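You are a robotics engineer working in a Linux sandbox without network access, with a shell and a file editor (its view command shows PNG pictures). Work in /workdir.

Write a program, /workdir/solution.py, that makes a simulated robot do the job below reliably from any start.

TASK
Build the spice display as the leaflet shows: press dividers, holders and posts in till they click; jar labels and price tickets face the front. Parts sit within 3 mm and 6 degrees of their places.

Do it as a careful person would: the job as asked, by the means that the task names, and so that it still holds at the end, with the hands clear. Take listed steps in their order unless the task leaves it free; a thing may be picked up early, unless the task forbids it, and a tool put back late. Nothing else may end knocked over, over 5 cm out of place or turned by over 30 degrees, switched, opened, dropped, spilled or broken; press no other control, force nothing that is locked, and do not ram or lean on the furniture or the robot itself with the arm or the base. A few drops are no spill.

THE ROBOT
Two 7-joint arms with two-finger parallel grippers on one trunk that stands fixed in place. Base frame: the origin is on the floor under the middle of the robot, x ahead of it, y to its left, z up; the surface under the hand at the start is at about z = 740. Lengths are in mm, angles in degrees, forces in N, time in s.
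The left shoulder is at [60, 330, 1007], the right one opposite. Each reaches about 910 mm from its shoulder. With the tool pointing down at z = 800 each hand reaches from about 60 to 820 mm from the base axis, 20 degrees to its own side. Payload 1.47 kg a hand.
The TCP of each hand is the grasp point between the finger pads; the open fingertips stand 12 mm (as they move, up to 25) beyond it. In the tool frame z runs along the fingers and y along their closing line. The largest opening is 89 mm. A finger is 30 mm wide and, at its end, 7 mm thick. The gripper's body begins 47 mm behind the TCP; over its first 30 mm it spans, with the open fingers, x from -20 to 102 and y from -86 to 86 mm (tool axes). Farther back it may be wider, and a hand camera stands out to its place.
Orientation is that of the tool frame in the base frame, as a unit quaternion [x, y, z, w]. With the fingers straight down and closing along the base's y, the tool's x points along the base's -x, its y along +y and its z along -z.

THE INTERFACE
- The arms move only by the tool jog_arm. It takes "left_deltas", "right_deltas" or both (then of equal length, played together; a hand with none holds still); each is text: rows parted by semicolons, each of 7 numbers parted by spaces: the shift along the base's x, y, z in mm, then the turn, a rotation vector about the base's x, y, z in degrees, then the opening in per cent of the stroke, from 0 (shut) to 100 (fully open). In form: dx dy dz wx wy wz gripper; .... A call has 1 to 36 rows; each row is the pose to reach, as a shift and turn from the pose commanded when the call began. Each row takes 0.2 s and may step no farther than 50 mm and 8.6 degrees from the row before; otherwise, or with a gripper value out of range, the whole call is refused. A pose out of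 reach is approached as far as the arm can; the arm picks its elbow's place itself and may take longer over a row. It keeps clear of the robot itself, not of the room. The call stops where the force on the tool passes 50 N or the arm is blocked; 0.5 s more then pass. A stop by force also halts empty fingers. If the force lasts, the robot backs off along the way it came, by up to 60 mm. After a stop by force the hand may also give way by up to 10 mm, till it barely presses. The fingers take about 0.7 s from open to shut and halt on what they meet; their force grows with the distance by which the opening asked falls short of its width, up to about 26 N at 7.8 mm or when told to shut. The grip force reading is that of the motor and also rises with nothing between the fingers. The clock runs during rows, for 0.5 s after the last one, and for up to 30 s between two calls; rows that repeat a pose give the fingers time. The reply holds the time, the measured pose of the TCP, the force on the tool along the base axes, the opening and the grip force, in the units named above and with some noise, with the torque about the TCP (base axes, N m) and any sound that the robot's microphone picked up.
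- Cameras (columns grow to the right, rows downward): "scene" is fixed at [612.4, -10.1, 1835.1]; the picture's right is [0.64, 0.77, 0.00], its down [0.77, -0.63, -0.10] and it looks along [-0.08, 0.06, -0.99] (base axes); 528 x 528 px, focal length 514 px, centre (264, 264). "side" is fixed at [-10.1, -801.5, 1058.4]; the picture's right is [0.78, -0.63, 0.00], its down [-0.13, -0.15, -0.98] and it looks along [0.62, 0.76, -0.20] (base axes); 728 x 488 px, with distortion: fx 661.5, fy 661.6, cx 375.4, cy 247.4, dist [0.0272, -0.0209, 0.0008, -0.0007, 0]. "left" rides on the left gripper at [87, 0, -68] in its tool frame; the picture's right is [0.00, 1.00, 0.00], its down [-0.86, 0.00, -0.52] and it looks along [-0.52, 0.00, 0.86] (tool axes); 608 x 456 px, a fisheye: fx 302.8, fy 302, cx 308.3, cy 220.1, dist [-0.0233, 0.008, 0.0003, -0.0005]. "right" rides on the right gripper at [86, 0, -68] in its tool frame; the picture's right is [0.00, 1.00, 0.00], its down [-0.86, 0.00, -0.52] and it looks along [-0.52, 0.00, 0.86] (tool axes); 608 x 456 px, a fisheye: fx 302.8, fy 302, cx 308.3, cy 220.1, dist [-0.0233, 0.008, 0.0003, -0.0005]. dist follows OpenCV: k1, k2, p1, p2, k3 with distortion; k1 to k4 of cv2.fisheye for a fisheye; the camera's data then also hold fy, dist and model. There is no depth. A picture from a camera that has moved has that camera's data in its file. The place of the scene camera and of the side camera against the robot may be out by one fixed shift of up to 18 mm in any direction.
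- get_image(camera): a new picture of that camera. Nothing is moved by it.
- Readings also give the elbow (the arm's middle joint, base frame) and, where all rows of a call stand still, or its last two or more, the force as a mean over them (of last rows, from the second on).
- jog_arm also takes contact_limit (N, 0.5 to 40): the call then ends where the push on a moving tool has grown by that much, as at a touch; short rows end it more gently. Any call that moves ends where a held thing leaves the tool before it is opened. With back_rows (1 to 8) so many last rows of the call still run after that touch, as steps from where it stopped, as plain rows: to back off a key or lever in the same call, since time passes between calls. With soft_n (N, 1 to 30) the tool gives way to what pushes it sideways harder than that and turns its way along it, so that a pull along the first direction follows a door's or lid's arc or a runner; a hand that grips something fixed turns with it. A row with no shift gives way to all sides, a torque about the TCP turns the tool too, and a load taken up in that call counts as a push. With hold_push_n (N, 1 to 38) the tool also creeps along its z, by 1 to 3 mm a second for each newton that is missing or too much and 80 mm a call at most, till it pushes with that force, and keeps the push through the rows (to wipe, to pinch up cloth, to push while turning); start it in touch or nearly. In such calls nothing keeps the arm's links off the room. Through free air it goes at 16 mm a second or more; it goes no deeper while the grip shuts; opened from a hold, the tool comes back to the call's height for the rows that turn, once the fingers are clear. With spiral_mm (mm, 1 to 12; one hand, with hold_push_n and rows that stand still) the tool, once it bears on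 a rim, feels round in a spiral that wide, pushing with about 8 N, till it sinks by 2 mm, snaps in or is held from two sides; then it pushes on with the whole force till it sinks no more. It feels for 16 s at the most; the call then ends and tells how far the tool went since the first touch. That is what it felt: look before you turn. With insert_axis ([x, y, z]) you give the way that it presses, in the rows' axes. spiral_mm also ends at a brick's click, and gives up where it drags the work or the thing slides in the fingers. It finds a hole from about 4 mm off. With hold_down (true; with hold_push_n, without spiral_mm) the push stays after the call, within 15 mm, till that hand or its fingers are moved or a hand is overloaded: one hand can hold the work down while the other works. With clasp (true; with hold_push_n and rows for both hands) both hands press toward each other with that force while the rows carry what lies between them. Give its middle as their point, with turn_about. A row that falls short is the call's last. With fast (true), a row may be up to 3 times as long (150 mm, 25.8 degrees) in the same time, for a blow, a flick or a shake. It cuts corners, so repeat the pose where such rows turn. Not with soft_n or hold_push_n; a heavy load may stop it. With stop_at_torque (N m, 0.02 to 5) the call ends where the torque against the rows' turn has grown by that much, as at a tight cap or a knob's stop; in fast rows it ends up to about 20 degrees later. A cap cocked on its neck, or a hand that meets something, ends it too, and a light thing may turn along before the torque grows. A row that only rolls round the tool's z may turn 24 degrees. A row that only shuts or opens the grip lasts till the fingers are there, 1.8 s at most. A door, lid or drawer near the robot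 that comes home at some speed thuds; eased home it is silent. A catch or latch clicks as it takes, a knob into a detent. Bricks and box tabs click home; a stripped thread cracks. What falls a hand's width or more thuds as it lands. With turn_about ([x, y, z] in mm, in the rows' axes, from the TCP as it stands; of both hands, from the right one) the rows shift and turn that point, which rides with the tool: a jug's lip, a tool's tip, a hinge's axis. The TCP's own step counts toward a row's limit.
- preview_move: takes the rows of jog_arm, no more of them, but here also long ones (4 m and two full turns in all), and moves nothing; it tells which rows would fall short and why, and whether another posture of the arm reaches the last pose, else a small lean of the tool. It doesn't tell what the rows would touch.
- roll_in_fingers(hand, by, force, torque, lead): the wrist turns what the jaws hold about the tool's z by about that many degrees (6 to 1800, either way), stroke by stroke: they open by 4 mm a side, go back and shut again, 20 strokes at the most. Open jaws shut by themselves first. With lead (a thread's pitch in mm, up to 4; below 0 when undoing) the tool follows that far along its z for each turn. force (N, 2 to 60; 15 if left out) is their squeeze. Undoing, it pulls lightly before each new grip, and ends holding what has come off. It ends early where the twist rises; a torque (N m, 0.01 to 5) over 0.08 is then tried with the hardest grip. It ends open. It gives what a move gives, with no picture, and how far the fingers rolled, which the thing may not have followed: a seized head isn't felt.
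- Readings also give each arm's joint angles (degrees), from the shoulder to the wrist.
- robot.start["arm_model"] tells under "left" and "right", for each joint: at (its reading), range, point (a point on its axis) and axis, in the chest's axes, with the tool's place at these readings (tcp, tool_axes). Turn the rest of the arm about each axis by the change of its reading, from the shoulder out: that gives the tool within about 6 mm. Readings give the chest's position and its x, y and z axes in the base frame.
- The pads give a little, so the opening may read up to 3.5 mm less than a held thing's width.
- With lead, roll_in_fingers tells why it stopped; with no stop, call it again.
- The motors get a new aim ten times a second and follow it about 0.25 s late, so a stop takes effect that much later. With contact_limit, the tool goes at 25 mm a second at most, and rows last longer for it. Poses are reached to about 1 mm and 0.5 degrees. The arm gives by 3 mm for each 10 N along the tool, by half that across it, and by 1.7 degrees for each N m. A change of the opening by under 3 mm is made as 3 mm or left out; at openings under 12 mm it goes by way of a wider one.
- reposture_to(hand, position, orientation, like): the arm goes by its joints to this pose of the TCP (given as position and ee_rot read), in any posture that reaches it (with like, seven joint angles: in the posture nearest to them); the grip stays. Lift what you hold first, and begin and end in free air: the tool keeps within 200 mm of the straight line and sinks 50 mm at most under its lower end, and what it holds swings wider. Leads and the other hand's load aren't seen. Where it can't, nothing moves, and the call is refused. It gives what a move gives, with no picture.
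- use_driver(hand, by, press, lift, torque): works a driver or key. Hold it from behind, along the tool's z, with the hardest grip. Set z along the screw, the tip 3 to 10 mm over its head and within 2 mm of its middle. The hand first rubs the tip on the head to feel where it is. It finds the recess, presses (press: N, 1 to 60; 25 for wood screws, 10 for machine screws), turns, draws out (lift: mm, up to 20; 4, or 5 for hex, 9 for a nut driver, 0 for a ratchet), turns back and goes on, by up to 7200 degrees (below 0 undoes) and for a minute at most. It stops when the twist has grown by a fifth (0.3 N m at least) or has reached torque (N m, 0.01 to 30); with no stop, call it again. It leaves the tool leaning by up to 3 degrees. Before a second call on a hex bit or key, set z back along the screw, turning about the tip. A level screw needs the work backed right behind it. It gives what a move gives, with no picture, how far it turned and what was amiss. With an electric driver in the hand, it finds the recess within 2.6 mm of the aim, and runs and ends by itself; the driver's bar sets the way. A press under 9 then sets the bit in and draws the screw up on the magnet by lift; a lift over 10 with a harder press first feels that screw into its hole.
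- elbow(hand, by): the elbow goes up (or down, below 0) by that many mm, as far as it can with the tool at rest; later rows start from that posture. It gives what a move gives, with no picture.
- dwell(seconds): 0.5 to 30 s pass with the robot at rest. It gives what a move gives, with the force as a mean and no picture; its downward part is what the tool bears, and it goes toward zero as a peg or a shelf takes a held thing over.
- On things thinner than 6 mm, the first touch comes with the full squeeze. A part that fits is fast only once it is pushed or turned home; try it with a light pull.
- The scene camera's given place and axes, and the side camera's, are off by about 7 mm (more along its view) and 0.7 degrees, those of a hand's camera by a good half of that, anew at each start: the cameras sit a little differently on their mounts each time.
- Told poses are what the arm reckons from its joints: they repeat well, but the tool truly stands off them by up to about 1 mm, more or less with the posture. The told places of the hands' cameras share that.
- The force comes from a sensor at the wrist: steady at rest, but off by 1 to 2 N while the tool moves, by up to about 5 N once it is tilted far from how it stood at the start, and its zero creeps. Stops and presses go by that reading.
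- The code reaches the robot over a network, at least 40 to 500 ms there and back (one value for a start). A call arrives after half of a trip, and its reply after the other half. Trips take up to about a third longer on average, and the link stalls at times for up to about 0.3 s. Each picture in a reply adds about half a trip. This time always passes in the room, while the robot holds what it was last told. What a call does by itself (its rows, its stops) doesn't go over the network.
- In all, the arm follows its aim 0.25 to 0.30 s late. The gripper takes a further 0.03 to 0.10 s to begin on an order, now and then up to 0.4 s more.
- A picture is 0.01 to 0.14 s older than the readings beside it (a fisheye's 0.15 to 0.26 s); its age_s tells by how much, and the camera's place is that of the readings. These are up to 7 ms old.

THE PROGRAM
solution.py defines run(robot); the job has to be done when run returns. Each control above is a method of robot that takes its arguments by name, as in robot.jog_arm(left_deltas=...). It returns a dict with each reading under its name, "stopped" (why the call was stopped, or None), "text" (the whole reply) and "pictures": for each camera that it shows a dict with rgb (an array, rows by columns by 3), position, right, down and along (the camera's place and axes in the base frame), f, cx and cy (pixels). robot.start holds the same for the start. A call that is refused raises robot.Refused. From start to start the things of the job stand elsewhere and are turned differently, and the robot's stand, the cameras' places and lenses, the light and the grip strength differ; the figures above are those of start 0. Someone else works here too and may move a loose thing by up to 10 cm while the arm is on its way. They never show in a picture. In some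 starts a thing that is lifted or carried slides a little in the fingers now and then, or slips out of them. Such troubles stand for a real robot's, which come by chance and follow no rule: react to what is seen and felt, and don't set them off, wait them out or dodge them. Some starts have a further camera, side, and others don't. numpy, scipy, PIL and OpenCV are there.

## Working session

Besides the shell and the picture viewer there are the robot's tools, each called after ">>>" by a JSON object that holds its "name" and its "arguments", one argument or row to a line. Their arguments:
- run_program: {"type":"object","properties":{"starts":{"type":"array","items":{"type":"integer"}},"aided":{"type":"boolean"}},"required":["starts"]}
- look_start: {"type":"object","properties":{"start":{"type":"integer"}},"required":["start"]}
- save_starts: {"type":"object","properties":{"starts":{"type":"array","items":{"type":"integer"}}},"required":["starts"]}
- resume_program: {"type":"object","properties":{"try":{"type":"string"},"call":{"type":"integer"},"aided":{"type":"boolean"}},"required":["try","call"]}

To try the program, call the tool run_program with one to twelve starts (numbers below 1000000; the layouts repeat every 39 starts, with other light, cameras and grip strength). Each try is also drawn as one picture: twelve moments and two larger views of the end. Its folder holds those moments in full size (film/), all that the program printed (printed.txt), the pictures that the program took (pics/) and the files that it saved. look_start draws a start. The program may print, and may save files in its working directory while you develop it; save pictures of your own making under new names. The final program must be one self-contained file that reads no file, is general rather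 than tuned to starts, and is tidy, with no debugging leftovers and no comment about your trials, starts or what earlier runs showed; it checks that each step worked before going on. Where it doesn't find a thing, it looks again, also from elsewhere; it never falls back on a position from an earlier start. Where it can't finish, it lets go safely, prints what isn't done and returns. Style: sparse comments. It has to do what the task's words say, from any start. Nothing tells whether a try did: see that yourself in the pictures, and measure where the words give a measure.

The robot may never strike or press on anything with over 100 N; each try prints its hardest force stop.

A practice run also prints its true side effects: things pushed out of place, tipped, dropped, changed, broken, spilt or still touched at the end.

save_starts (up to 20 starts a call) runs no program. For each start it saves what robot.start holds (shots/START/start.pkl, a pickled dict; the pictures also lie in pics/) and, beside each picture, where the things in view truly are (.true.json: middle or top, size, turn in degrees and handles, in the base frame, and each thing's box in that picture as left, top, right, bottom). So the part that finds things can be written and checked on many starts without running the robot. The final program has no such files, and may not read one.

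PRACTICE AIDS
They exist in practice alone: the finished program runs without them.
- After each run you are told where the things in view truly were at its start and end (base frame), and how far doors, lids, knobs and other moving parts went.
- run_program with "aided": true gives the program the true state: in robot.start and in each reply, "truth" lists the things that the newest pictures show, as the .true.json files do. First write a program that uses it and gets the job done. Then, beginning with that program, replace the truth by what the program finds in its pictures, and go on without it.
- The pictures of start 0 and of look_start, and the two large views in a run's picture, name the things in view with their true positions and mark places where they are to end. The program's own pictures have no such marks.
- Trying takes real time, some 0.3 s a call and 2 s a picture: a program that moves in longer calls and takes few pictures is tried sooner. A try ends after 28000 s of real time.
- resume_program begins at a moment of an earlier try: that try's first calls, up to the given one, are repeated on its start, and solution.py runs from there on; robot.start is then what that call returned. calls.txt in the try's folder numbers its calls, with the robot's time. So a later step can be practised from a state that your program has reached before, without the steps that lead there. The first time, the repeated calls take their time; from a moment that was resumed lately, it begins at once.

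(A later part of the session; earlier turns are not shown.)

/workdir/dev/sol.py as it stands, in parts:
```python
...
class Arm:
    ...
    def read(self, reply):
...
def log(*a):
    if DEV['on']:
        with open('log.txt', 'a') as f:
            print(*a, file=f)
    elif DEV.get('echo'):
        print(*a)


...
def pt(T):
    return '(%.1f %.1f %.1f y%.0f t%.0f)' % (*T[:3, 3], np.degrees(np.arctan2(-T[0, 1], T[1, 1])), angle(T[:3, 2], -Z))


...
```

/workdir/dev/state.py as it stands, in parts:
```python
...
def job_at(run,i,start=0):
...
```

```bash
cd /workdir/runs; awk '/^STEP yellow ticket/{p=1} p' 016_start32/log.txt | grep -v "^  #\|^fit\|^sight\|^base" | cut -c1-170 | head -90
```

```text
STEP yellow ticket 765.5 257 104.11 994.36
print yellow ticket (497.7 490.3 752.5 y0.1 t0.1) 11.87 [6, 7, 8, 9]
plan yellow ticket (497.7 490.3 752.5 y0.1 t0.1) 0.42 left (497.7 490.3 802.5 y90 t0) 28 left (547.9 111.1 812.3 y90 t0) 18
align 0 (547.9 111.3 791.0 y-0.3 t0.1) 0.63 0.09 True [58, 59]
seat yellow ticket True (548.5 111.3 762.6 y-0.3 t0.1) (548.1 110.9 762.3 y-0.3 t0.0)
inspect yellow ticket (548.5 111.2 762.3 y-0.5 t0.0) 0.65 0.1 0.95 [60, 61]
STEP green ticket 814.6 275 111.26 1085.67
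print green ticket (497.7 410.2 752.6 y0.0 t0.1) 12.16 [6, 7, 8, 9]
plan green ticket (497.7 410.2 752.6 y0.0 t0.1) 0.34 left (497.7 410.2 802.6 y90 t0) 28 left (547.6 53.0 812.3 y90 t0) 18
DROP green ticket 5 23 (497.4 410.4 817.1 y0.2 t0.6)
TROUBLE the green ticket slipped out of the fingers
best green ticket (499.5 411.6 753.4 y0.8 t3.0) 1.19 [63, 64, 65, 66]
print green ticket (499.5 411.6 753.4 y0.8 t3.0) 11.27 [63, 64, 65, 66]
found green ticket (499.5 411.6 753.4 y0.8 t3.0) 1.19
print green ticket (499.5 411.6 753.4 y0.8 t3.0) 11.27 [63, 64, 65, 66]
plan green ticket (499.5 411.6 753.4 y0.8 t3.0) 0.34 left (497.2 410.6 803.4 y91 t3) 28 left (547.6 53.0 812.3 y90 t0) 18
align 0 (548.1 52.6 788.2 y-0.3 t0.6) 3.35 0.57 True [68, 69]
align 1 (548.2 52.8 786.3 y-0.3 t0.2) 0.49 0.19 True [70, 71]
seat green ticket True (548.2 52.8 762.8 y-0.3 t0.2) (547.7 52.9 762.3 y-0.3 t0.0)
inspect green ticket (547.9 52.8 762.4 y-0.4 t0.1) 0.35 0.1 1.16 [72, 73]
print red ticket (548.8 168.2 762.0 y-0.3 t0.3) 1.28 [74, 75, 76, 77]
checked red ticket 0.77 664.71 0.81 0.32 [74, 75, 76, 77]
print yellow ticket (548.5 110.8 762.3 y179.8 t0.0) 6.03 [74, 75, 76, 77]
checked yellow ticket 0.93 712.67 43.92 179.83 [74, 75, 76, 77]
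audit yellow ticket
print green ticket (547.9 52.6 762.2 y179.9 t0.1) 7.11 [74, 75, 76, 77]
checked green ticket 0.88 673.84 44.02 179.77 [74, 75, 76, 77]
audit green ticket
STEP yellow ticket 993.7 335 136.68 1346.29
best yellow ticket (551.3 110.7 762.7 y179.6 t4.2) 0.88 [78, 79, 80, 81]
best yellow ticket (551.1 110.4 762.3 y-0.4 t4.0) 0.97 [82, 83, 84, 85]
print yellow ticket (551.1 110.4 762.3 y179.6 t4.0) 6.72 [82, 83, 84, 85]
found yellow ticket (551.1 110.4 762.3 y179.6 t4.0) 0.97
print yellow ticket (551.1 110.4 762.3 y179.6 t4.0) 6.72 [82, 83, 84, 85]
plan yellow ticket (551.1 110.4 762.3 y179.6 t4.0) 1.14 left (547.6 111.0 812.2 y-90 t4) 28 left (547.9 110.8 812.3 y90 t0) 18
align 0 (548.5 110.6 791.8 y-0.2 t0.4) 0.85 0.48 True [87, 88]
seat yellow ticket True (548.8 111.0 762.5 y-0.2 t0.5) (548.3 111.1 762.3 y-0.4 t0.0)
inspect yellow ticket (549.1 110.9 762.2 y-0.4 t0.1) 0.81 0.08 1.03 [89, 90]
STEP green ticket 1140.4 375 173.03 1546.36
best green ticket (550.2 53.9 760.4 y-0.2 t4.5) 0.84 [91, 92, 93, 94]
best green ticket (550.2 53.6 761.3 y-0.7 t5.3) 0.92 [95, 96, 97]
print green ticket (550.2 53.6 761.3 y-0.7 t5.3) 0.02 [95, 96, 97]
found green ticket (550.2 53.6 761.3 y-0.7 t5.3) 0.92
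print green ticket (550.2 53.6 761.3 y-0.7 t5.3) 0.02 [95, 96, 97]
print green ticket (550.4 52.7 761.4 y-1.1 t5.2) 21.68 [95, 96, 97, 98]
plan green ticket (550.4 52.7 761.4 y-1.1 t5.2) 0.06 left (545.9 51.9 811.2 y89 t5) 28 left (548.1 53.1 812.3 y90 t0) 18
align 0 (548.5 53.2 792.6 y-0.2 t0.2) 1.39 0.31 True [100, 101]
seat green ticket False (549.2 53.9 778.8 y-0.2 t0.2) (548.4 53.5 762.3 y-0.4 t0.0)
align 0 (547.6 53.5 791.3 y-0.7 t0.4) 0.82 0.45 True [102, 103]
seat green ticket True (549.7 54.4 762.5 y0.8 t0.5) (548.3 53.4 762.3 y-0.4 t0.0)
inspect green ticket (548.6 54.1 762.6 y0.0 t0.3) 0.93 0.52 1.12 [104, 105]
print red ticket (548.8 168.3 762.1 y-0.3 t0.4) 6.04 [106, 107, 108, 109]
checked red ticket 0.9 718.94 0.87 0.4 [106, 107, 108, 109]
print yellow ticket (548.8 110.1 762.4 y179.6 t0.2) 16.25 [106, 107, 108, 109]
checked yellow ticket 0.92 713.4 44.56 179.95 [106, 107, 108, 109]
audit yellow ticket
print green ticket (548.7 54.3 762.4 y0.2 t0.1) 0.78 [106, 107, 108, 109]
checked green ticket 0.79 676.92 2.16 0.53 [106, 107, 108, 109]
STEP yellow ticket 1364.1 433 223.0 1880.74
best yellow ticket (544.3 109.2 762.8 y179.1 t7.6) 0.85 [110, 111, 112, 113]
best yellow ticket (544.3 110.3 762.9 y179.8 t7.5) 0.9 [114, 115, 116, 117]
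print yellow ticket (544.3 110.3 762.9 y-0.2 t7.5) 14.21 [114, 115, 116, 117]
found yellow ticket (544.3 110.3 762.9 y-0.2 t7.5) 0.9
print yellow ticket (544.3 110.3 762.9 y-0.2 t7.5) 14.21 [114, 115, 116, 117]
plan yellow ticket (544.3 110.3 762.9 y-0.2 t7.5) 0.1 left (550.9 110.4 812.5 y90 t8) 28 left (547.8 110.7 812.3 y90 t0) 18
align 0 (547.3 111.0 792.0 y-0.4 t0.1) 0.89 0.08 True [119, 120]
seat yellow ticket True (547.8 110.6 763.0 y-0.4 t0.1) (547.8 111.3 762.3 y-0.4 t0.0)
inspect yellow ticket (546.2 110.6 762.3 y0.1 t0.0) 2.12 0.56 1.01 [121, 122]
print red ticket (548.8 168.2 762.2 y-0.3 t0.3) 5.85 [123, 124, 125, 126]
checked red ticket 0.85 694.18 0.77 0.33 [123, 124, 125, 126]
print yellow ticket (546.3 110.4 762.4 y179.7 t0.2) 17.07 [123, 124, 125, 126]
checked yellow ticket 0.99 713.11 44.27 179.98 [123, 124, 125, 126]
audit yellow ticket
print green ticket (548.8 54.4 762.4 y0.6 t0.1) 0.11 [123, 124, 125, 126]
checked green ticket 0.79 677.03 2.32 0.93 [123, 124, 125, 126]
STEP yellow ticket 1537.0 484 252.69 2101.44
best yellow ticket (544.2 109.8 762.6 y-0.5 t3.2) 0.92 [127, 128, 129, 130]
print yellow ticket (544.2 109.8 762.6 y-0.5 t3.2) 5.99 [127, 128, 129, 130]
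found yellow ticket (544.2 109.8 762.6 y-0.5 t3.2) 0.92
print yellow ticket (544.2 109.8 762.6 y-0.5 t3.2) 5.99 [127, 128, 129, 130]
plan yellow ticket (544.2 109.8 762.6 y-0.5 t3.2) 0.06 left (546.9 110.7 812.5 y89 t3) 28 left (548.0 110.7 812.3 y90 t0) 18
best yellow ticket (659.9 190.5 759.4 y86.7 t90.0) 0.64 [131]
best yellow ticket (544.2 110.7 762.8 y-0.4 t3.2) 0.89 [132, 133, 134, 135]
best yellow ticket (542.1 110.5 762.7 y-0.4 t6.5) 0.91 [136, 137, 138, 139]
print yellow ticket (542.1 110.5 762.7 y-0.4 t6.5) 15.89 [136, 137, 138, 139]
found yellow ticket (542.1 110.5 762.7 y-0.4 t6.5) 0.91
print yellow ticket (542.1 110.5 762.7 y-0.4 t6.5) 15.89 [136, 137, 138, 139]
plan yellow ticket (542.1 110.5 762.7 y-0.4 t6.5) 0.09 left (547.8 110.5 812.4 y90 t6) 28 left (548.0 110.7 812.3 y90 t0) 18
align 0 (546.7 111.0 792.3 y-0.4 t0.3) 1.56 0.26 True [141, 142]
seat yellow ticket True (547.3 110.5 763.0 y-0.4 t0.3) (547.8 111.2 762.3 y-0.4 t0.0)
```

```bash
cd /workdir/dev; cat mz.py; python3 mz.py 45 016_start32:74,75,76,77:548,110,780 016_start32:106,107,108,109:548,110,780 016_start34:60,61,62,63:498,110,780 2>&1 | tail -3
```

```text
# mz.py radius run:ids:x,y,z ... -> view/s.png, one row per case
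from off import *
r=int(sys.argv[1]); rows=[]
for a in sys.argv[2:]:
    run,ids,c=a.split(':'); c=[float(x) for x in c.split(',')]
    ims=[cv2.resize(draw(v,[],3,(c,r)),(320,256),interpolation=cv2.INTER_AREA) for v in load(run,[int(i) for i in ids.split(',')])]
    rows.append(np.concatenate(ims+[ims[0]*0]*(4-len(ims)),1))
cv2.imwrite('../view/s.png',np.clip(np.concatenate(rows)[...,::-1]*1.35,0,255))
[ WARN:0@1.030] global loadsave.cpp:1063 imwrite_ Unsupported depth image for selected encoder is fallbacked to CV_8U.
```

View /workdir/view/s.png

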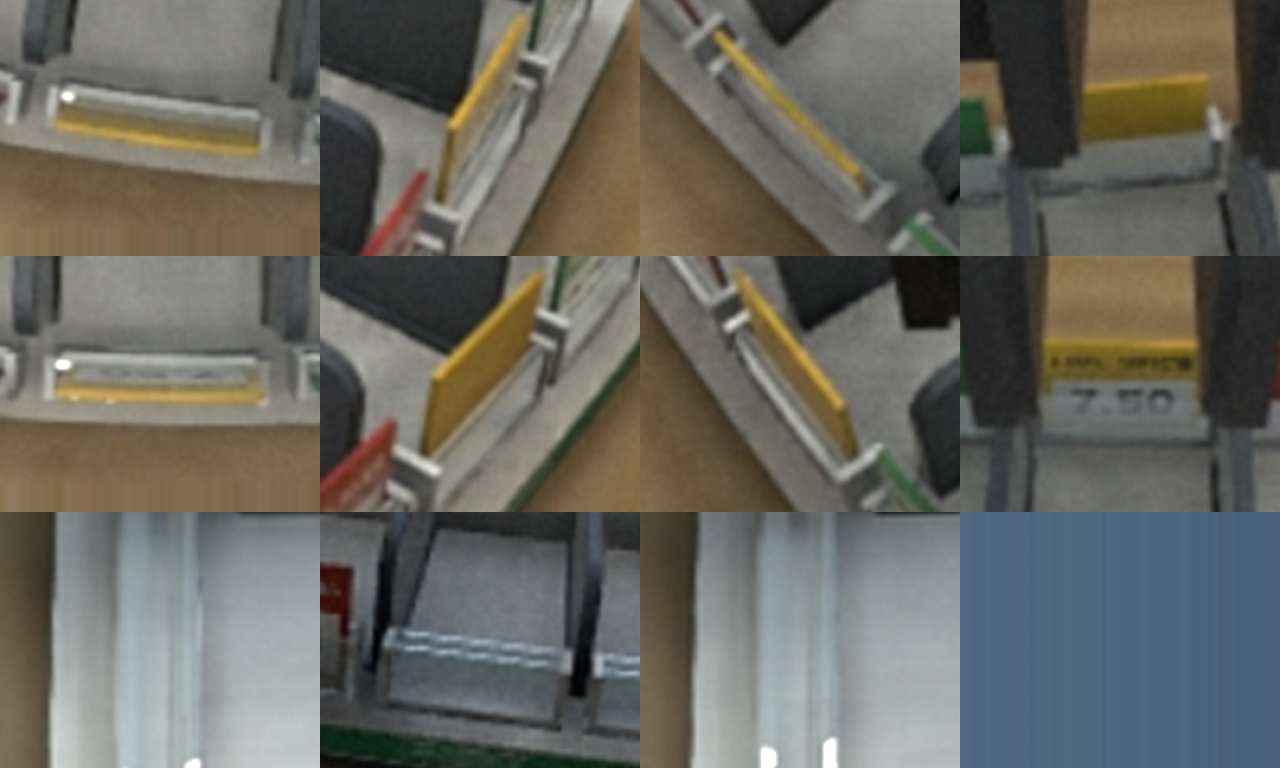

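```bash
cd /workdir/runs; grep -B7 "TROUBLE the fingers did not close on the red ticket\|TROUBLE the fingers did not close on the yellow\|TROUBLE stopped in row 1\|TROUBLE jog_arm was refused" 016_start29/log.txt 016_start38/log.txt -h | grep "^  #\|^TROUB" | sed 's/ q\[[^]]*\]//' | cut -c1-150 | head -60; echo; grep -h "^plan.*ticket.*t9[0-9]\.\|^plan.*ticket.*t8[0-9]\." 015_*/log.txt 016_*/log.txt | cut -c1-150
```

```text
  #409 t1198 jog l (494.3 68.1 852.7 y-90 t5) F[ 0.1 -0.2  0.4] g28.1   
  #410 t1201 jog l (498.2 68.7 810.3 y-90 t5) F[ 0.  -0.2  0.3] g28.1 7  
  #411 t1203 jog l (496.5 68.5 810.0 y-90 t4) F[-2.9  0.5  2. ] g1.9   
  #412 t1204 jog l (496.6 68.2 824.8 y-90 t5) F[0.2 0.  0.3] g1.9 25  
  #413 t1208 jog l (497.9 69.0 833.1 y9 t5) F[-0.1 -0.4  0.3] g1.9   left hand out of reach, approached as far as the arm can: row 15 (row 15: joint 7
TROUBLE jog_arm was refused: row 1 steps farther than a row can; nothing moved
  #460 t1335 jog r (438.5 -208.0 804.1 y-82 t1) F[-0.3 -0.7 -0.8] g69.6   
  #461 t1337 jog r (438.5 -207.9 777.5 y-82 t1) F[-0.2 -0.7 -0.3] g69.6 7  
  #462 t1339 jog r (438.8 -207.6 771.0 y-82 t1) F[-0.3 -0.9 -0.3] g69.6 2.5  
  #463 t1342 jog r (441.2 -206.5 777.7 y-82 t0) F[-1.8 -1.8 14.9] g0.0   
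  #464 t1344 jog r (441.1 -206.7 777.9 y-82 t0) F[-0.4 -0.8 -0.5] g70.1   
  #465 t1346 jog r (435.6 -209.2 797.1 y-82 t1) F[-0.2 -0.4 -0.5] g70.1   
TROUBLE the fingers did not close on the red ticket (0.0 mm)
  #489 t1414 jog r (438.6 -208.1 803.6 y-82 t0) F[-0.2 -1.1 -0.6] g70.1   
  #490 t1416 jog r (438.2 -207.9 777.8 y-82 t0) F[-0.1 -0.7 -0.2] g70.1 7  
  #491 t1418 jog r (438.2 -207.5 770.9 y-82 t0) F[-0.1 -1.1 -0.5] g70.1 2.5  
  #492 t1419 jog r (439.8 -207.0 778.3 y-82 t0) F[-0.1 -0.7 -0.2] g0.0  row 1 (right hand): the force on the tool passed its limit at 50 N (the readin
TROUBLE stopped in row 1 (right hand): the force on the tool passed its limit at 50 N (the readings are from after the stop); the commanded pose is no
  #509 t1462 jog r (438.4 -207.0 777.9 y-82 t0) F[-0.1 -0.9 -0.4] g70.1 7  stops so far: 1, the hardest at 50 N
  #510 t1464 jog r (438.5 -207.1 770.6 y-82 t0) F[-0.2 -0.9 -0.4] g70.1 2.5  stops so far: 1, the hardest at 50 N
  #511 t1466 jog r (439.7 -206.5 777.6 y-82 t0) F[-3.5 -0.6 13. ] g0.0   stops so far: 1, the hardest at 50 N
  #512 t1468 jog r (439.4 -206.6 777.9 y-82 t0) F[-0.1 -0.8 -0.6] g70.3   stops so far: 1, the hardest at 50 N
  #513 t1470 jog r (437.0 -208.4 797.1 y-82 t1) F[ 0.  -0.9 -0.7] g70.3   stops so far: 1, the hardest at 50 N
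TROUBLE the fingers did not close on the red ticket (0.0 mm)
  #343 t944 jog r (452.8 185.5 820.3 y173 t25) F[0.8 0.  0.3] g62.0   
  #344 t947 jog r (452.0 179.9 773.0 y173 t25) F[ 0.7 -0.4  0.3] g62.0 7  
  #345 t949 jog r (451.9 180.1 768.5 y173 t25) F[ 0.7 -0.4  0.7] g62.0 2.5 row 7 (right hand): touch 
  #346 t951 jog r (452.1 180.5 769.4 y173 t25) F[0.8 0.1 2.6] g0.0   
  #347 t952 jog r (451.1 180.3 768.7 y173 t25) F[ 0.2 -0.6  1.3] g62.0   
  #348 t954 jog r (452.2 185.3 820.2 y173 t25) F[ 0.7 -0.3  0.1] g62.0   
TROUBLE the fingers did not close on the red ticket (0.0 mm)
  #364 t1023 jog l (457.9 149.6 791.5 y180 t0) F[-1.4  0.6 -0.4] g62.0   
  #365 t1025 jog l (458.3 149.7 765.9 y180 t0) F[-1.5  0.8 -0.3] g62.0 7  
  #366 t1027 jog l (458.8 149.4 760.7 y180 t0) F[-1.1  0.4  0.6] g62.0 2.5 row 7 (left hand): touch 
  #367 t1029 jog l (460.7 148.6 765.7 y180 t0) F[-2.5  1.3 10.1] g0.0   
  #368 t1031 jog l (460.6 148.4 765.2 y180 t0) F[-1.4  0.8 -0.3] g62.0   
  #369 t1032 jog l (456.2 151.0 786.5 y-180 t0) F[-1.3  0.7 -0.5] g62.0   
TROUBLE the fingers did not close on the red ticket (0.0 mm)
  #387 t1099 jog l (459.6 146.3 791.1 y178 t0) F[-1.5  0.6 -0.3] g62.0   
  #388 t1101 jog l (460.2 146.4 765.5 y178 t0) F[-1.5  0.6 -0.3] g62.0 7  
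  #389 t1103 jog l (460.4 146.0 760.5 y178 t0) F[-1.4  0.7 -0.2] g62.0 2.5 row 7 (left hand): touch 
  #390 t1105 jog l (461.8 145.7 765.9 y178 t0) F[-2.6  1.5 10.6] g0.0   
  #391 t1106 jog l (461.6 145.6 766.0 y178 t0) F[-1.4  0.6 -0.5] g62.0   
  #392 t1108 jog l (457.9 147.0 786.2 y178 t0) F[-1.5  0.5 -0.4] g62.0   
TROUBLE the fingers did not close on the red ticket (0.0 mm)
  #410 t1177 jog l (460.6 142.6 792.0 y176 t0) F[-1.5  0.4 -0.3] g62.0   
  #411 t1179 jog l (461.1 143.3 765.5 y176 t0) F[-1.6  0.5 -0.3] g62.0 7  
  #412 t1181 jog l (460.9 143.0 760.5 y176 t0) F[-1.4  0.3 -0.1] g62.0 2.5 row 7 (left hand): touch 
  #413 t1183 jog l (462.7 142.7 765.8 y176 t0) F[-1.6  1.1  9.8] g0.0   
  #414 t1185 jog l (462.5 142.5 765.8 y176 t0) F[-1.6  0.4 -0.3] g62.0   
  #415 t1187 jog l (458.5 143.6 786.9 y176 t0) F[-1.6  0.3 -0.3] g62.0   
TROUBLE the fingers did not close on the red ticket (0.0 mm)
  #430 t1244 jog l (460.1 141.0 765.5 y175 t0) F[-1.6  0.5 -0.1] g62.0 7  
  #431 t1246 jog l (461.1 141.8 760.7 y175 t0) F[-1.8  0.5  0. ] g62.0 2.5 row 7 (left hand): touch 
  #432 t1248 jog l (462.9 141.6 765.8 y175 t0) F[-1.4  1.6 10. ] g0.0   
  #433 t1250 jog l (463.2 141.7 765.8 y175 t0) F[-1.8  0.4 -0.4] g62.0   
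  #434 t1251 jog l (457.9 140.9 786.4 y175 t0) F[-1.7  0.6 -0.4] g62.0   
TROUBLE the fingers did not close on the red ticket (0.0 mm)
  #768 t2284 jog r (434.9 -106.2 802.8 y-97 t0) F[ 0.1 -0.3  0.5] g69.8   
  #769 t2286 jog r (434.6 -105.4 777.8 y-97 t0) F[ 0.  -0.5  0.6] g69.8 7  

plan green ticket (501.9 45.4 741.9 y-146.5 t89.9) 8.16 left (490.3 37.7 765.0 y-147 t0) 70 right (548.9 101.7 812.6 y-90 t0) 18
plan red ticket (279.8 204.3 740.7 y-135.6 t90.0) 10.09 right (269.8 194.5 763.8 y-136 t0) 70 left (499.0 68.6 811.5 y90 t0) 18
plan green ticket (512.1 -47.4 758.6 y-0.1 t90.0) 7.26 right (494.2 -47.3 782.6 y-90 t0) 62 right (437.4 -333.9 776.6 y-90 t0) 52
plan green ticket (455.4 -334.4 752.4 y0.2 t90.0) 8.13 right (441.3 -334.3 775.5 y180 t0) 70 left (498.6 -47.4 811.5 y90 t0) 18
plan green ticket (483.9 48.4 742.0 y177.9 t89.9) 8.14 left (497.8 47.9 765.1 y178 t0) 70 right (548.2 -47.5 812.3 y-90 t0) 18
plan green ticket (520.8 49.8 742.0 y-2.2 t90.0) 8.14 left (506.8 50.2 765.2 y178 t0) 70 right (548.2 -47.5 812.3 y-90 t0) 18
plan green ticket (521.9 61.0 741.4 y177.1 t90.0) 8.14 left (507.9 61.7 764.6 y177 t0) 70 right (548.2 -47.5 812.3 y-90 t0) 18
plan red ticket (440.1 -221.9 754.7 y-81.3 t90.5) 8.19 right (438.2 -207.8 778.2 y-82 t1) 70 left (498.8 68.1 811.8 y90 t0) 18
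plan red ticket (440.3 -221.7 754.0 y-81.9 t90.0) 8.19 right (438.5 -207.8 777.5 y-82 t0) 70 left (498.8 68.1 811.8 y90 t0) 18
plan red ticket (440.4 -221.7 754.4 y-81.9 t90.3) 8.19 right (438.5 -207.7 777.9 y-82 t0) 70 left (498.8 68.1 811.8 y90 t0) 18
plan red ticket (459.3 159.7 753.0 y59.6 t96.0) 9.54 right (451.7 180.7 773.3 y174 t25) 62 right (433.2 -110.4 777.6 y175 t0) 52
plan red ticket (457.9 131.9 741.1 y89.7 t90.0) 7.13 left (458.0 149.7 765.5 y180 t0) 62 left (433.2 -110.4 777.6 y180 t0) 52
plan red ticket (459.1 128.4 741.1 y87.8 t90.0) 7.13 left (459.8 146.2 765.4 y178 t0) 62 left (433.2 -110.4 777.6 y178 t0) 52
plan red ticket (459.3 125.0 741.1 y86.4 t90.0) 7.13 left (460.4 142.8 765.5 y176 t0) 62 left (433.2 -110.4 777.6 y176 t0) 52
plan red ticket (458.6 123.6 741.1 y84.7 t90.0) 7.13 left (460.2 141.3 765.5 y175 t0) 62 left (433.2 -110.4 777.6 y175 t0) 52
plan yellow ticket (462.3 122.0 741.1 y83.2 t90.0) 9.13 left (454.5 140.9 765.5 y173 t0) 62 left (423.2 -109.2 777.6 y173 t0) 52
plan yellow ticket (435.0 -91.5 753.7 y82.5 t90.0) 8.15 right (433.1 -105.4 777.2 y-97 t0) 70 left (498.0 110.5 812.0 y89 t0) 18
plan yellow ticket (436.2 -91.2 755.0 y82.3 t89.4) 8.15 right (434.6 -104.9 778.7 y-97 t1) 70 left (497.9 109.8 812.0 y89 t0) 18
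```

```bash
cd /workdir/runs; for f in 015_*/log.txt; do grep -A9 "^plan.*ticket.*t9[0-9]\.\|^plan.*ticket.*t8[0-9]\." $f -A40 | grep "^  #.*jog\|^TROUB\|^plan" | grep -A2 " 2\.5" | sed 's/ q\[[^]]*\]//' | cut -c1-120; done; sed -n '/#411 t1203/,/TROUBLE/p' 016_start29/log.txt | cut -c1-420
```

```text
  #412 t1128 jog l (489.5 36.7 759.1 y-147 t0) F[-0.8 -0.3  0.2] g69.6 2.5 row 8 (left hand): touch 
  #413 t1130 jog l (490.5 36.0 764.1 y-147 t0) F[-2.   1.3  8.9] g44.0   
  #414 t1131 jog l (489.5 37.4 773.3 y-147 t0) F[-0.7 -0.2 -0.3] g44.0 25  
  #225 t634 jog r (268.8 194.3 756.7 y-137 t0) F[-0.4  0.2 -0.1] g70.7 2.5  
  #226 t636 jog r (268.8 194.4 756.9 y-137 t0) F[-0.2  0.1  0.2] g0.0   
  #227 t638 jog r (268.8 194.4 756.9 y-137 t0) F[-0.4  0.1  0.1] g70.0   
--
  #307 t856 jog r (494.6 -47.6 779.0 y-90 t0) F[-0.8  0.   0.8] g62.1 2.5 row 7 (right hand): touch 
  #308 t857 jog r (497.1 -47.4 782.8 y-90 t1) F[ 1.  -0.3  6.3] g36.0   
  #309 t859 jog r (494.9 -47.3 793.2 y-90 t0) F[ 0.   0.1 -0.1] g36.0 25  
  #314 t865 jog l (498.0 48.6 758.7 y178 t0) F[ 0.1 -0.3  0.1] g70.5 2.5 row 8 (left hand): touch 
  #315 t868 jog l (501.0 47.5 766.2 y178 t0) F[-0.2  0.5 11.5] g0.0   
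  #316 t870 jog l (501.0 47.8 766.1 y178 t0) F[ 0.  -0.4 -0.1] g69.9   
--
  #340 t935 jog l (507.4 50.1 758.8 y178 t0) F[-0.1 -0.5  0.2] g69.9 2.5 row 8 (left hand): touch 
  #341 t938 jog l (509.1 49.4 764.5 y178 t0) F[-0.8  1.6 10.2] g2.0   
  #342 t940 jog l (508.9 49.6 764.9 y178 t0) F[ 0.  -0.3 -0.2] g70.5   
--
  #356 t980 jog l (507.9 61.9 758.7 y177 t0) F[-0.4 -0.1  0.4] g70.5 2.5 row 8 (left hand): touch 
  #357 t982 jog l (509.5 61.6 763.9 y177 t0) F[-1.9  0.3  9.3] g44.1   
  #358 t984 jog l (507.4 62.3 772.1 y177 t0) F[ 0.  -0.3 -0.2] g44.1 25  
  #411 t1203 jog l (496.5 68.5 810.0 y-90 t4) F[-2.9  0.5  2. ] g1.9 q[29, 18, 3, 122, -7, 36, 127]   
  #412 t1204 jog l (496.6 68.2 824.8 y-90 t5) F[0.2 0.  0.3] g1.9 q[29, 17, 3, 122, -7, 38, 128] 25  
  #413 t1208 jog l (497.9 69.0 833.1 y9 t5) F[-0.1 -0.4  0.3] g1.9 q[96, 96, -104, 109, 86, 103, 175]   left hand out of reach, approached as far as the arm can: row 15 (row 15: joint 7 at its end (1 is at the shoulder); short by 1.0 mm and 7.0 degrees)
TROUBLE jog_arm was refused: row 1 steps farther than a row can; nothing moved
```

```bash
cd /workdir/runs; grep -B9 -A8 "^SKIP divider 4" 016_start19/log.txt | grep -v "^fit\|^sight" | cut -c1-150; echo; awk '/^STEP post 1/{p=1} /^STEP post 2/{p=0} p' 016_start29/log.txt | grep -v "^fit\|^sight\|view [0-9]" | sed 's/ q\[[^]]*\]//' | awk '!/^  #/ || /F\[[^]]*[0-9][0-9]\./ || /touch|\[0, 0/' | cut -c1-150 | tail -48
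```

```text
  #309 t1007 rep l (500.1 400.0 1017.3 y180 t0) F[1.1 0.  1.3] g88.8 q[-11, -6, 2, 115, 0, 71, -9]   
  #310 t1011 jog r (525.7 -87.9 792.3 y180 t0) F[0.1 0.  0. ] g0.0 q[6, 27, 23, 115, -15, 41, 38]   
  #311 t1016 jog r (525.1 -87.6 764.3 y180 t0) F[-0.3  0.1  0.3] g0.0 q[7, 30, 21, 115, -17, 38, 40] 2.5 row 21 (right hand): touch 
  #312 t1019 jog r (554.4 -88.1 764.3 y180 t0) F[-0.1  0.1  0.4] g0.0 q[7, 34, 20, 109, -17, 41, 38] 10  
  #313 t1021 jog r (554.3 -88.0 814.2 y180 t0) F[-0.2  0.1 -0.1] g0.0 q[6, 28, 22, 108, -14, 46, 36]   
  #314 t1028 jog r (666.4 -94.6 959.3 y-14 t5) F[ 0.  -0.2  0. ] g0.0 q[0, 52, 46, 51, -31, 92, -132]   
  #315 t1029 jog r (671.0 -95.0 963.2 y-7 t5) F[0.  0.1 0.1] g0.0 q[1, 54, 46, 46, -32, 94, -140]   
  #316 view 94 right eye [ 587.  -81. 1044.]
  #317 t1034 jog l (569.0 -15.6 926.2 y-57 t20) F[ 1.1 -0.3  1.1] g88.8 q[16, 19, 17, 107, 5, 37, 151]   
SKIP divider 4 dev step limit
  #318 t1040 jog r (507.2 -387.6 1014.6 y-173 t1) F[ 0.   0.4 -0.3] g0.0 q[-40, -6, 31, 115, 4, 70, -18]   
  #319 t1041 jog r (500.5 -399.9 1017.4 y-180 t0) F[-0.2  0.3  0. ] g0.0 q[-41, -7, 30, 116, 4, 70, -12]   
  #320 t1043 rep r (500.5 -399.8 1017.2 y-180 t0) F[0.2 0.4 0.1] g0.0 q[-9, -6, 0, 116, 0, 70, -9]   
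  #321 t1044 jog r (500.5 -400.0 1017.4 y-180 t0) F[-0.1  0.   0.1] g0.0 q[-9, -6, 0, 116, 0, 70, -9]   
STEP post 1 1044.3 321 268.22 1437.5
plan post (716.0 -180.1 761.7 y0.0 t0.1) 2.77 right (709.5 -180.2 871.0 y-180 t30) 39 right (680.5 137.1 867.0 y-150 t30) 29
  #322 t1049 jog r (500.5 -400.0 1017.4 y180 t0) F[ 0.1 -0.1  0. ] g38.8 q[-9, -6, 0, 116, 0, 70, -9]   
  #323 t1052 jog r (709.4 -180.2 952.4 y-180 t30) F[-0.1  0.3  0. ] g38.8 q[9, 21, 6, 103, -19, 28, 28]   

STEP post 1 401.8 150 80.88 542.32
plan post (665.3 -229.6 762.0 y-0.0 t0.0) 0.7 right (661.9 -229.6 872.6 y180 t15) 39 right (632.3 88.6 868.6 y-150 t15) 29
DROP post 10 22 (650.0 -70.6 829.0 y15.0 t0.3)
TROUBLE the post slipped out of the fingers
base (567.5 10.6 758.0 y0.0 t0.0) 0.74 8134.48
best post (491.8 -27.1 764.5 y-88.5 t90.0) 0.71 [40, 41, 42, 43]
found post (491.8 -27.1 764.5 y-88.5 t90.0) 0.71
plan post (491.8 -27.1 764.5 y-88.5 t90.0) 7.78 left (492.1 2.9 785.1 y90 t1) 18 right (632.3 88.6 868.6 y-150 t15) 29
best post (350.1 32.8 746.6 y59.3 t90.0) 0.38 [44]
base (568.2 10.3 758.0 y-0.0 t0.0) 0.73 10155.98
best post (316.5 47.6 746.6 y101.2 t90.0) 0.39 [45, 46, 47, 48]
best post (550.4 27.1 763.4 y-173.3 t7.7) 0.59 [49, 50, 51, 52]
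found post (550.4 27.1 763.4 y-173.3 t7.7) 0.59
plan post (550.4 27.1 763.4 y-173.3 t7.7) 0.13 left (564.4 32.2 873.4 y157 t8) 39 left (635.3 90.3 869.0 y150 t0) 29
best post (619.9 -33.6 764.5 y-90.9 t90.0) 0.83 [53]
found post (619.9 -33.6 764.5 y-90.9 t90.0) 0.83
drag post [569.28  78.16 758.04] [ 20.51 -20.51   0.  ]
  #205 t622 jog l (569.5 77.6 782.2 y180 t0) F[-0.2  0.   0.9] g0.0 2.5 row 26 (left hand): touch 
base (568.1 10.4 758.0 y-0.0 t0.0) 0.73 13358.43
best post (597.1 -203.7 768.0 y69.3 t101.2) 0.85 [54, 55, 56, 57]
found post (597.1 -203.7 768.0 y69.3 t101.2) 0.85
plan post (597.1 -203.7 768.0 y69.3 t101.2) 5.76 right (622.3 -146.2 776.5 y-113 t11) 39 left (635.3 90.3 869.0 y150 t0) 29
base (566.3 10.8 758.0 y-0.0 t0.0) 0.62 6393.13
align 0 (633.4 92.5 778.5 y-60.0 t0.7) 1.8 0.74 True [61, 62]
  #244 t735 jog l (641.1 86.4 857.4 y150 t0) F[ 0.1 -0.4 20.5] g12.7 30  
seat post False (640.3 88.0 745.8 y-60.1 t1.3) (633.4 90.8 758.0 y-60.1 t0.0)
base (566.6 11.0 758.0 y-0.0 t0.0) 0.57 6465.46
align 0 (627.3 93.4 775.0 y-60.0 t3.7) 8.51 3.72 True [63, 64]
base (566.8 11.0 758.0 y-0.0 t0.0) 0.58 6318.73
align 1 (633.6 91.3 774.5 y-60.0 t0.1) 0.68 0.12 True [65, 66]
  #254 t766 jog l (639.6 90.1 856.5 y149 t3) F[-2.2 -1.1  6.9] g12.7 30 3 [0, 0, -1]  the left tool went since the first touch: [2.3, 0.3, -1.2]
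seat post False (637.6 90.2 740.5 y-61.1 t0.4) (633.9 90.9 758.0 y-60.1 t0.0)
base (566.7 11.0 758.0 y-0.0 t0.0) 0.61 6294.54
align 0 (633.1 91.1 779.8 y-60.2 t0.3) 1.13 0.3 True [67, 68]
  #260 t794 jog l (636.9 91.1 855.5 y150 t4) F[-0.9 -1.4  8.4] g12.5 30 4 [0, 0, -1]  the left tool went since the first touch: [0.3, 0.6, -1.1]
seat post False (634.9 90.6 740.3 y-60.2 t0.6) (633.9 90.9 758.0 y-60.1 t0.0)
base (566.6 11.1 758.0 y-0.0 t0.0) 0.62 6283.01
align 0 (635.8 91.1 781.5 y-60.2 t1.1) 3.32 1.14 True [69, 70]
base (566.5 11.0 758.0 y-0.0 t0.0) 0.58 6337.89
align 1 (633.6 89.7 776.5 y-60.2 t0.5) 2.75 0.46 True [71, 72]
base (566.7 11.0 758.0 y-0.0 t0.0) 0.57 6336.07
align 2 (634.6 90.3 775.9 y-60.2 t0.3) 2.14 0.28 True [73, 74]
  #272 t826 jog l (631.2 91.0 854.0 y150 t3) F[2.9 0.4 7.8] g12.5 30 5 [0, 0, -1]  the left tool went since the first touch: [-6.1, 0.9, -1.3]
SKIP post 1 dev step limit
aside post (490.8 -297.9 758.6 y-58.8 t90.0)
plan post (630.5 91.7 746.7 y-59.9 t1.2) 6.18 left (631.2 91.0 854.0 y150 t3) None right (459.8 -246.6 779.1 y121 t0) 29
  #274 t836 jog l (631.3 91.4 853.9 y150 t3) F[ 0.1 -0.2  0.8] g12.5 4 row 3 (left hand): touch 
```

```bash
cd /workdir/dev; cat state.py; grep "^base\|^STEP\|^TROUBLE\|^SKIP" ../runs/016_start29/log.txt | awk '/^base/{k=sprintf("%.0f %.0f %s",substr($2,2),$3,substr($5,1,index($5,".")-1)); if(k!=p)print $0; p=k; next} {print}' | cut -c1-90 | sed -n '14,60p'; python3 mz.py 80 016_start29:61,62,63,59:635,90,800 016_start29:40,41,42,43:610,-150,760 016_start29:54,55,56,57:610,-150,760 2>/dev/null
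```

```text
# rebuild a Job (on the kinematic Fake) in the state of a recorded view
from off import *
def job_at(run,i,start=0):
    v=load(run,[i])[0]; fk=Fake(start); job=Job(fk)
    job.things=[]; job.parts=[]
    for k,c,T,p in v.things:
        if k=='zone': job.things.append(Thing('zone',None,shape=ZONE)); continue
        t=Thing(k,T,c); t.placed=p; job.things.append(t)
        if k=='base': job.base=t
        elif 'mat' in k: job.mats[k]=t
        elif k!='leaflet': job.parts.append(t)
    job.table=v.table; job.lanes=list(COLOURS)
    for a,(T,q,gap,h) in zip(job.arms,v.arms):
        fk.put(fk.arms[a.side],T,q); fk.r[a.side+'_finger_gap']=gap; a.read(fk.r); a.aim=a.pose; a.opening=gap/.888
        if h is not None:
            a.held=job.things[h]; a.grip=inv(T)@a.held.pose; a.width=gap; fk.width[a.side]=gap
    return job,v
base (568.2 10.3 758.0 y-0.0 t0.0) 0.73 10155.98
base (566.3 10.8 758.0 y-0.0 t0.0) 0.62 6393.13
base (566.6 11.0 758.0 y-0.0 t0.0) 0.57 6465.46
base (566.5 11.0 758.0 y-0.0 t0.0) 0.58 6337.89
base (566.7 11.0 758.0 y-0.0 t0.0) 0.57 6336.07
SKIP post 1 dev step limit
STEP post 2 842.7 277 192.59 1239.75
TROUBLE the post slipped out of the fingers
base (566.8 10.4 758.0 y-0.0 t0.0) 0.69 6366.98
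STEP holder 1 940.4 314 207.84 1367.02
STEP holder 2 986.3 331 213.46 1434.09
base (567.5 9.6 758.0 y0.0 t0.0) 0.78 5259.63
STEP holder 3 1034.0 349 218.44 1504.99
base (568.3 10.0 758.0 y-0.0 t0.0) 0.69 4261.97
STEP red ticket 1114.1 381 226.4 1623.41
TROUBLE the red ticket slipped out of the fingers
base (568.8 10.1 758.0 y0.0 t0.0) 0.72 11821.75
TROUBLE jog_arm was refused: row 1 steps farther than a row can; nothing moved
TROUBLE the fingers did not close on the red ticket (0.0 mm)
TROUBLE stopped in row 1 (right hand): the force on the tool passed its limit at 50 N (the
TROUBLE the fingers did not close on the red ticket (0.0 mm)
SKIP red ticket dev step limit
STEP yellow ticket 1541.2 533 294.89 2171.53
base (568.8 10.4 758.0 y-0.1 t0.0) 0.64 6007.77
STEP green ticket 1583.8 553 300.77 2232.83
TROUBLE the green ticket slipped out of the fingers
base (568.1 10.3 758.0 y-0.0 t0.0) 0.72 10863.89
base (567.1 10.6 758.0 y-0.1 t0.0) 0.73 8168.69
base (567.4 9.7 758.0 y0.1 t0.0) 0.75 5308.82
base (568.2 10.5 758.0 y0.1 t0.0) 0.71 11968.36
STEP back yellow jar 1803.2 622 344.31 2524.58
base (568.7 10.9 758.0 y0.0 t0.0) 0.6 6900.38
base (568.7 10.7 758.0 y-0.0 t0.0) 0.68 6415.12
STEP back red jar 1853.8 641 351.99 2602.97
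base (568.5 11.0 758.0 y-0.2 t0.0) 0.59 6129.04
base (568.9 11.0 758.0 y-0.2 t0.0) 0.6 6145.27
STEP back green jar 1899.4 666 361.61 2689.06
base (568.9 10.5 758.0 y-0.2 t0.0) 0.67 4795.67
STEP front yellow jar 1954.7 688 368.25 2756.55
base (579.9 23.5 758.0 y8.0 t0.0) 0.6 3714.87
TROUBLE the yellow jar has turned in the fingers
base (579.8 23.4 758.0 y8.1 t0.0) 0.73 4365.75
base (580.0 23.5 758.0 y8.1 t0.0) 0.72 4226.03
STEP front red jar 2004.7 710 375.26 2826.25
STEP front green jar 2038.9 726 379.62 2872.56
base (579.3 23.3 758.0 y8.1 t0.0) 0.7 7990.09
```

View /workdir/view/s.png

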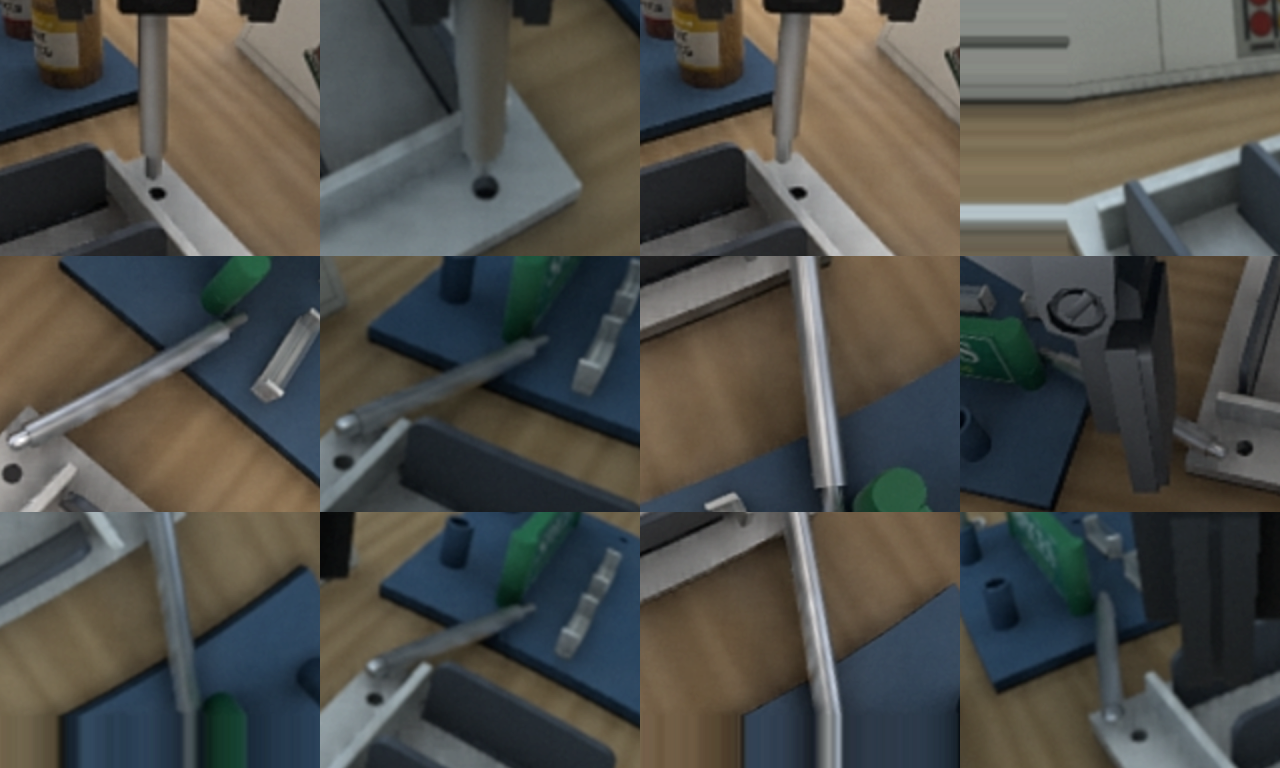

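```bash
cd /workdir/runs; awk '/^STEP back green jar/{p=1} /^TROUBLE the yellow jar/{p=0} p' 016_start29/log.txt | grep -v "^fit\|^sight" | tail -32 | cut -c1-150
```

```text
  #680 t1941 jog r (552.5 -149.3 936.0 y70 t27) F[-0.2 -1.3 -0.6] g18.0 q[-6, 4, 20, 124, 33, 42, 101]   stops so far: 1, the hardest at 50 N
  #681 view 173 right eye [ 511. -254.  963.]
  #682 view 174 left eye [ 633. -121.  963.]
base (569.0 10.6 758.0 y-0.2 t0.0) 0.68 4530.63
label -0.66 5.16
align 0 (590.0 -46.3 809.0 y-0.8 t0.3) 1.16 0.67 True [173, 174]
  #683 t1944 jog l (590.4 -48.2 890.0 y120 t1) F[ 0.4 -0.3 -0.6] g45.1 q[26, 41, 14, 72, -10, 68, -19]   stops so far: 1, the hardest at 50 N
  #684 t1951 jog l (590.2 -48.3 847.5 y120 t0) F[0.1 0.  2.3] g45.1 q[26, 44, 14, 75, -11, 63, -18] 4  stops so far: 1, the hardest at 50 N
seat green jar True (590.3 -47.7 758.1 y-0.3 t0.2) (589.8 -47.5 758.0 y-0.2 t0.0)
  #685 t1952 jog l (589.9 -47.7 846.4 y120 t0) F[ 0.3 -0.5  0.3] g62.4 q[26, 44, 14, 75, -11, 63, -18]   stops so far: 1, the hardest at 50 N
  #686 t1955 jog l (590.0 -48.0 886.5 y120 t0) F[ 0.5 -0.6  0.4] g62.4 q[26, 41, 14, 72, -10, 68, -19]   stops so far: 1, the hardest at 50 N
  #687 view 175 right eye [ 511. -254.  963.]
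  #688 view 176 left eye [ 634. -121.  951.]
base (568.9 10.5 758.0 y-0.2 t0.0) 0.67 4795.67
inspect green jar (590.4 -47.4 757.9 y-1.8 t0.1) 0.76 1.62 1.0 [175, 176]
STEP front yellow jar 1954.7 688 368.25 2756.55
print yellow jar (648.3 229.9 752.0 y9.4 t0.1) 3.69 [6, 7, 8, 9]
plan yellow jar (648.3 229.9 752.0 y9.4 t0.1) 0.07 left (648.3 230.0 841.3 y159 t0) 72 left (537.9 10.6 847.4 y150 t0) 62
  #689 t1958 jog l (590.0 -47.8 886.5 y120 t0) F[ 0.5 -0.6  0.4] g72.5 q[26, 41, 14, 72, -10, 68, -19]   stops so far: 1, the hardest at 50 N
  #690 t1961 jog l (648.6 230.5 883.0 y159 t0) F[ 0.4 -0.5  0.4] g72.5 q[8, 29, 2, 92, -1, 59, -11]   stops so far: 1, the hardest at 50 N
  #691 view 177 left eye [729. 202. 949.]
  #692 t1962 jog l (648.5 230.4 883.0 y159 t0) F[ 0.4 -0.6  0.3] g72.5 q[8, 29, 2, 92, -1, 59, -11]   stops so far: 1, the hardest at 50 N
  #693 t1965 jog l (648.1 231.1 840.7 y160 t0) F[ 0.5 -0.5  0.4] g72.5 q[8, 32, 2, 95, -1, 54, -10] 7  stops so far: 1, the hardest at 50 N
  #694 t1967 jog l (648.1 230.7 841.1 y160 t0) F[ 0.3 -0.6  0.4] g45.1 q[8, 32, 2, 95, -1, 54, -10]   stops so far: 1, the hardest at 50 N
  #695 t1968 jog l (648.1 230.7 854.8 y160 t0) F[ 0.4 -0.5 -0.9] g45.1 q[8, 31, 2, 94, -1, 55, -10] 25  stops so far: 1, the hardest at 50 N
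  #696 t1974 jog l (537.3 10.8 898.0 y150 t0) F[ 0.5 -0.4 -0.8] g45.1 q[25, 24, 11, 98, -5, 59, 7]   stops so far: 1, the hardest at 50 N
  #697 t1976 jog r (449.9 -114.1 970.0 y55 t27) F[-0.2 -1.5 -0.5] g18.0 q[-6, -21, 30, 142, 40, 39, 121]   stops so far: 1, the hardest at 50 N
  #698 view 178 right eye [ 383. -205.  997.]
  #699 view 179 left eye [612. -30. 963.]
base (579.9 23.5 758.0 y8.0 t0.0) 0.6 3714.87
label -2.56 4.35
align 0 (537.7 11.0 808.3 y-2.6 t0.3) 14.17 10.59 True [178, 179]
```

```bash
cd /workdir/dev; cat > d2.py <<'EOF'
from state import *
import glob
job,v=job_at('016_start19',95,19)
L=job.arms[0]; print(pt(L.pose),np.degrees(L.q).round())
import re
lines=open('../runs/016_start19/log.txt').read().split('\n')
i=next(i for i,l in enumerate(lines) if l.startswith('SKIP divider 4')); print('\n'.join(l[:140] for l in lines[i:i+400] if l.startswith(('  #','TROU')))[:2500])
EOF
python3 d2.py
```

```text
(568.9 -15.7 926.4 y-57 t20) [ 16.  19.  17. 107.   5.  37. 151.]
  #318 t1040 jog r (507.2 -387.6 1014.6 y-173 t1) F[ 0.   0.4 -0.3] g0.0 q[-40, -6, 31, 115, 4, 70, -18]   
  #319 t1041 jog r (500.5 -399.9 1017.4 y-180 t0) F[-0.2  0.3  0. ] g0.0 q[-41, -7, 30, 116, 4, 70, -12]   
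  #320 t1043 rep r (500.5 -399.8 1017.2 y-180 t0) F[0.2 0.4 0.1] g0.0 q[-9, -6, 0, 116, 0, 70, -9]   
  #321 t1044 jog r (500.5 -400.0 1017.4 y-180 t0) F[-0.1  0.   0.1] g0.0 q[-9, -6, 0, 116, 0, 70, -9]   
  #322 t1049 jog r (500.5 -400.0 1017.4 y180 t0) F[ 0.1 -0.1  0. ] g38.8 q[-9, -6, 0, 116, 0, 70, -9]   
  #323 t1052 jog r (709.4 -180.2 952.4 y-180 t30) F[-0.1  0.3  0. ] g38.8 q[9, 21, 6, 103, -19, 28, 28]   
  #324 view 95 right eye [ 753. -183. 1062.]
  #325 t1057 jog r (709.7 -180.0 870.8 y-180 t30) F[0.2 0.2 0.1] g38.8 q[12, 29, 2, 106, -24, 18, 34] 7  
  #326 t1058 jog r (709.7 -180.0 871.0 y-180 t30) F[-0.2  0.1  0.3] g12.8 q[12, 29, 2, 106, -24, 18, 34]   
  #327 t1061 jog r (709.5 -180.6 906.9 y-180 t30) F[-0.1  0.4 -0.7] g12.8 q[10, 25, 4, 105, -22, 22, 31] 25  
TROUBLE the left arm has no free way home
TROUBLE the left arm has no free way home
  #328 t1070 jog r (709.7 -180.2 870.8 y-180 t30) F[0.  0.1 0.5] g12.8 q[12, 29, 1, 106, -24, 17, 33] 4 row 17 (right hand): touch 
  #329 t1071 jog r (709.8 -180.1 870.8 y-180 t30) F[ 0.1  0.4 -0.3] g24.5 q[12, 29, 1, 106, -24, 17, 33]   
  #330 t1074 jog r (709.2 -180.0 945.8 y-180 t30) F[ 0.   0.6 -0.3] g24.8 q[10, 22, 5, 103, -19, 27, 28]   
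  #331 t1078 jog r (500.1 -400.1 1017.3 y180 t0) F[-0.1  0.2  0.1] g24.5 q[-9, -6, 0, 115, 0, 71, -9]   
  #332 t1083 jog r (732.5 -166.0 969.6 y40 t5) F[-0.1  0.3 -0.2] g24.5 q[15, 47, -4, 50, 5, 79, 152]   
  #333 view 96 right eye [ 655. -226. 1035.]
  #334 t1089 jog r (694.7 -160.7 961.1 y-157 t4) F[ 0.3  0.3 -0.4] g24.8 q[5, 46, 22, 52, -18, 87, 0]   
  #335 t1094 jog r (663.7 -155.5 938.9 y-26 t10) F[-0.1  0.   0. ] g24.5 q[-14, 33, 42, 87, -33, 64, -118]   
  #336 view 97 right eye [ 572. -108.  995.]
  #337 t1100 jog r (677.4 -202.0 954.0 y167 t10) F[-0.2  0.   0.3] g24.5 q[3, 46, 15, 53, -6, 91, 28]   
  #338 t1105 jog r (686.6 -230.0 939.6 y60 t10) F[-0.3  0.4 -0.1] g24.5 q[6, 29, 1, 84, 9, 61, 123]   
  #339 view 98 right eye [ 632. -318.  996.]
  #340 t1110 jog r (763.7 -171.8 926.6 y-170 t15) F[ 0.3  0.2 -0.1] g24.8 q[2, 44, 17, 67, -15, 56, 10]   
  #341 view 99 right eye [ 834. -164. 1021.]
  #342 t1125 jog r (763.6 -172.0 926.3 y-170 t15) F[-0.2  0.   0. ] g38.5 q[2, 44, 17, 67, -15, 56, 10]   
  #343 t1127 jog r (708.9 -180.9 952.2
```

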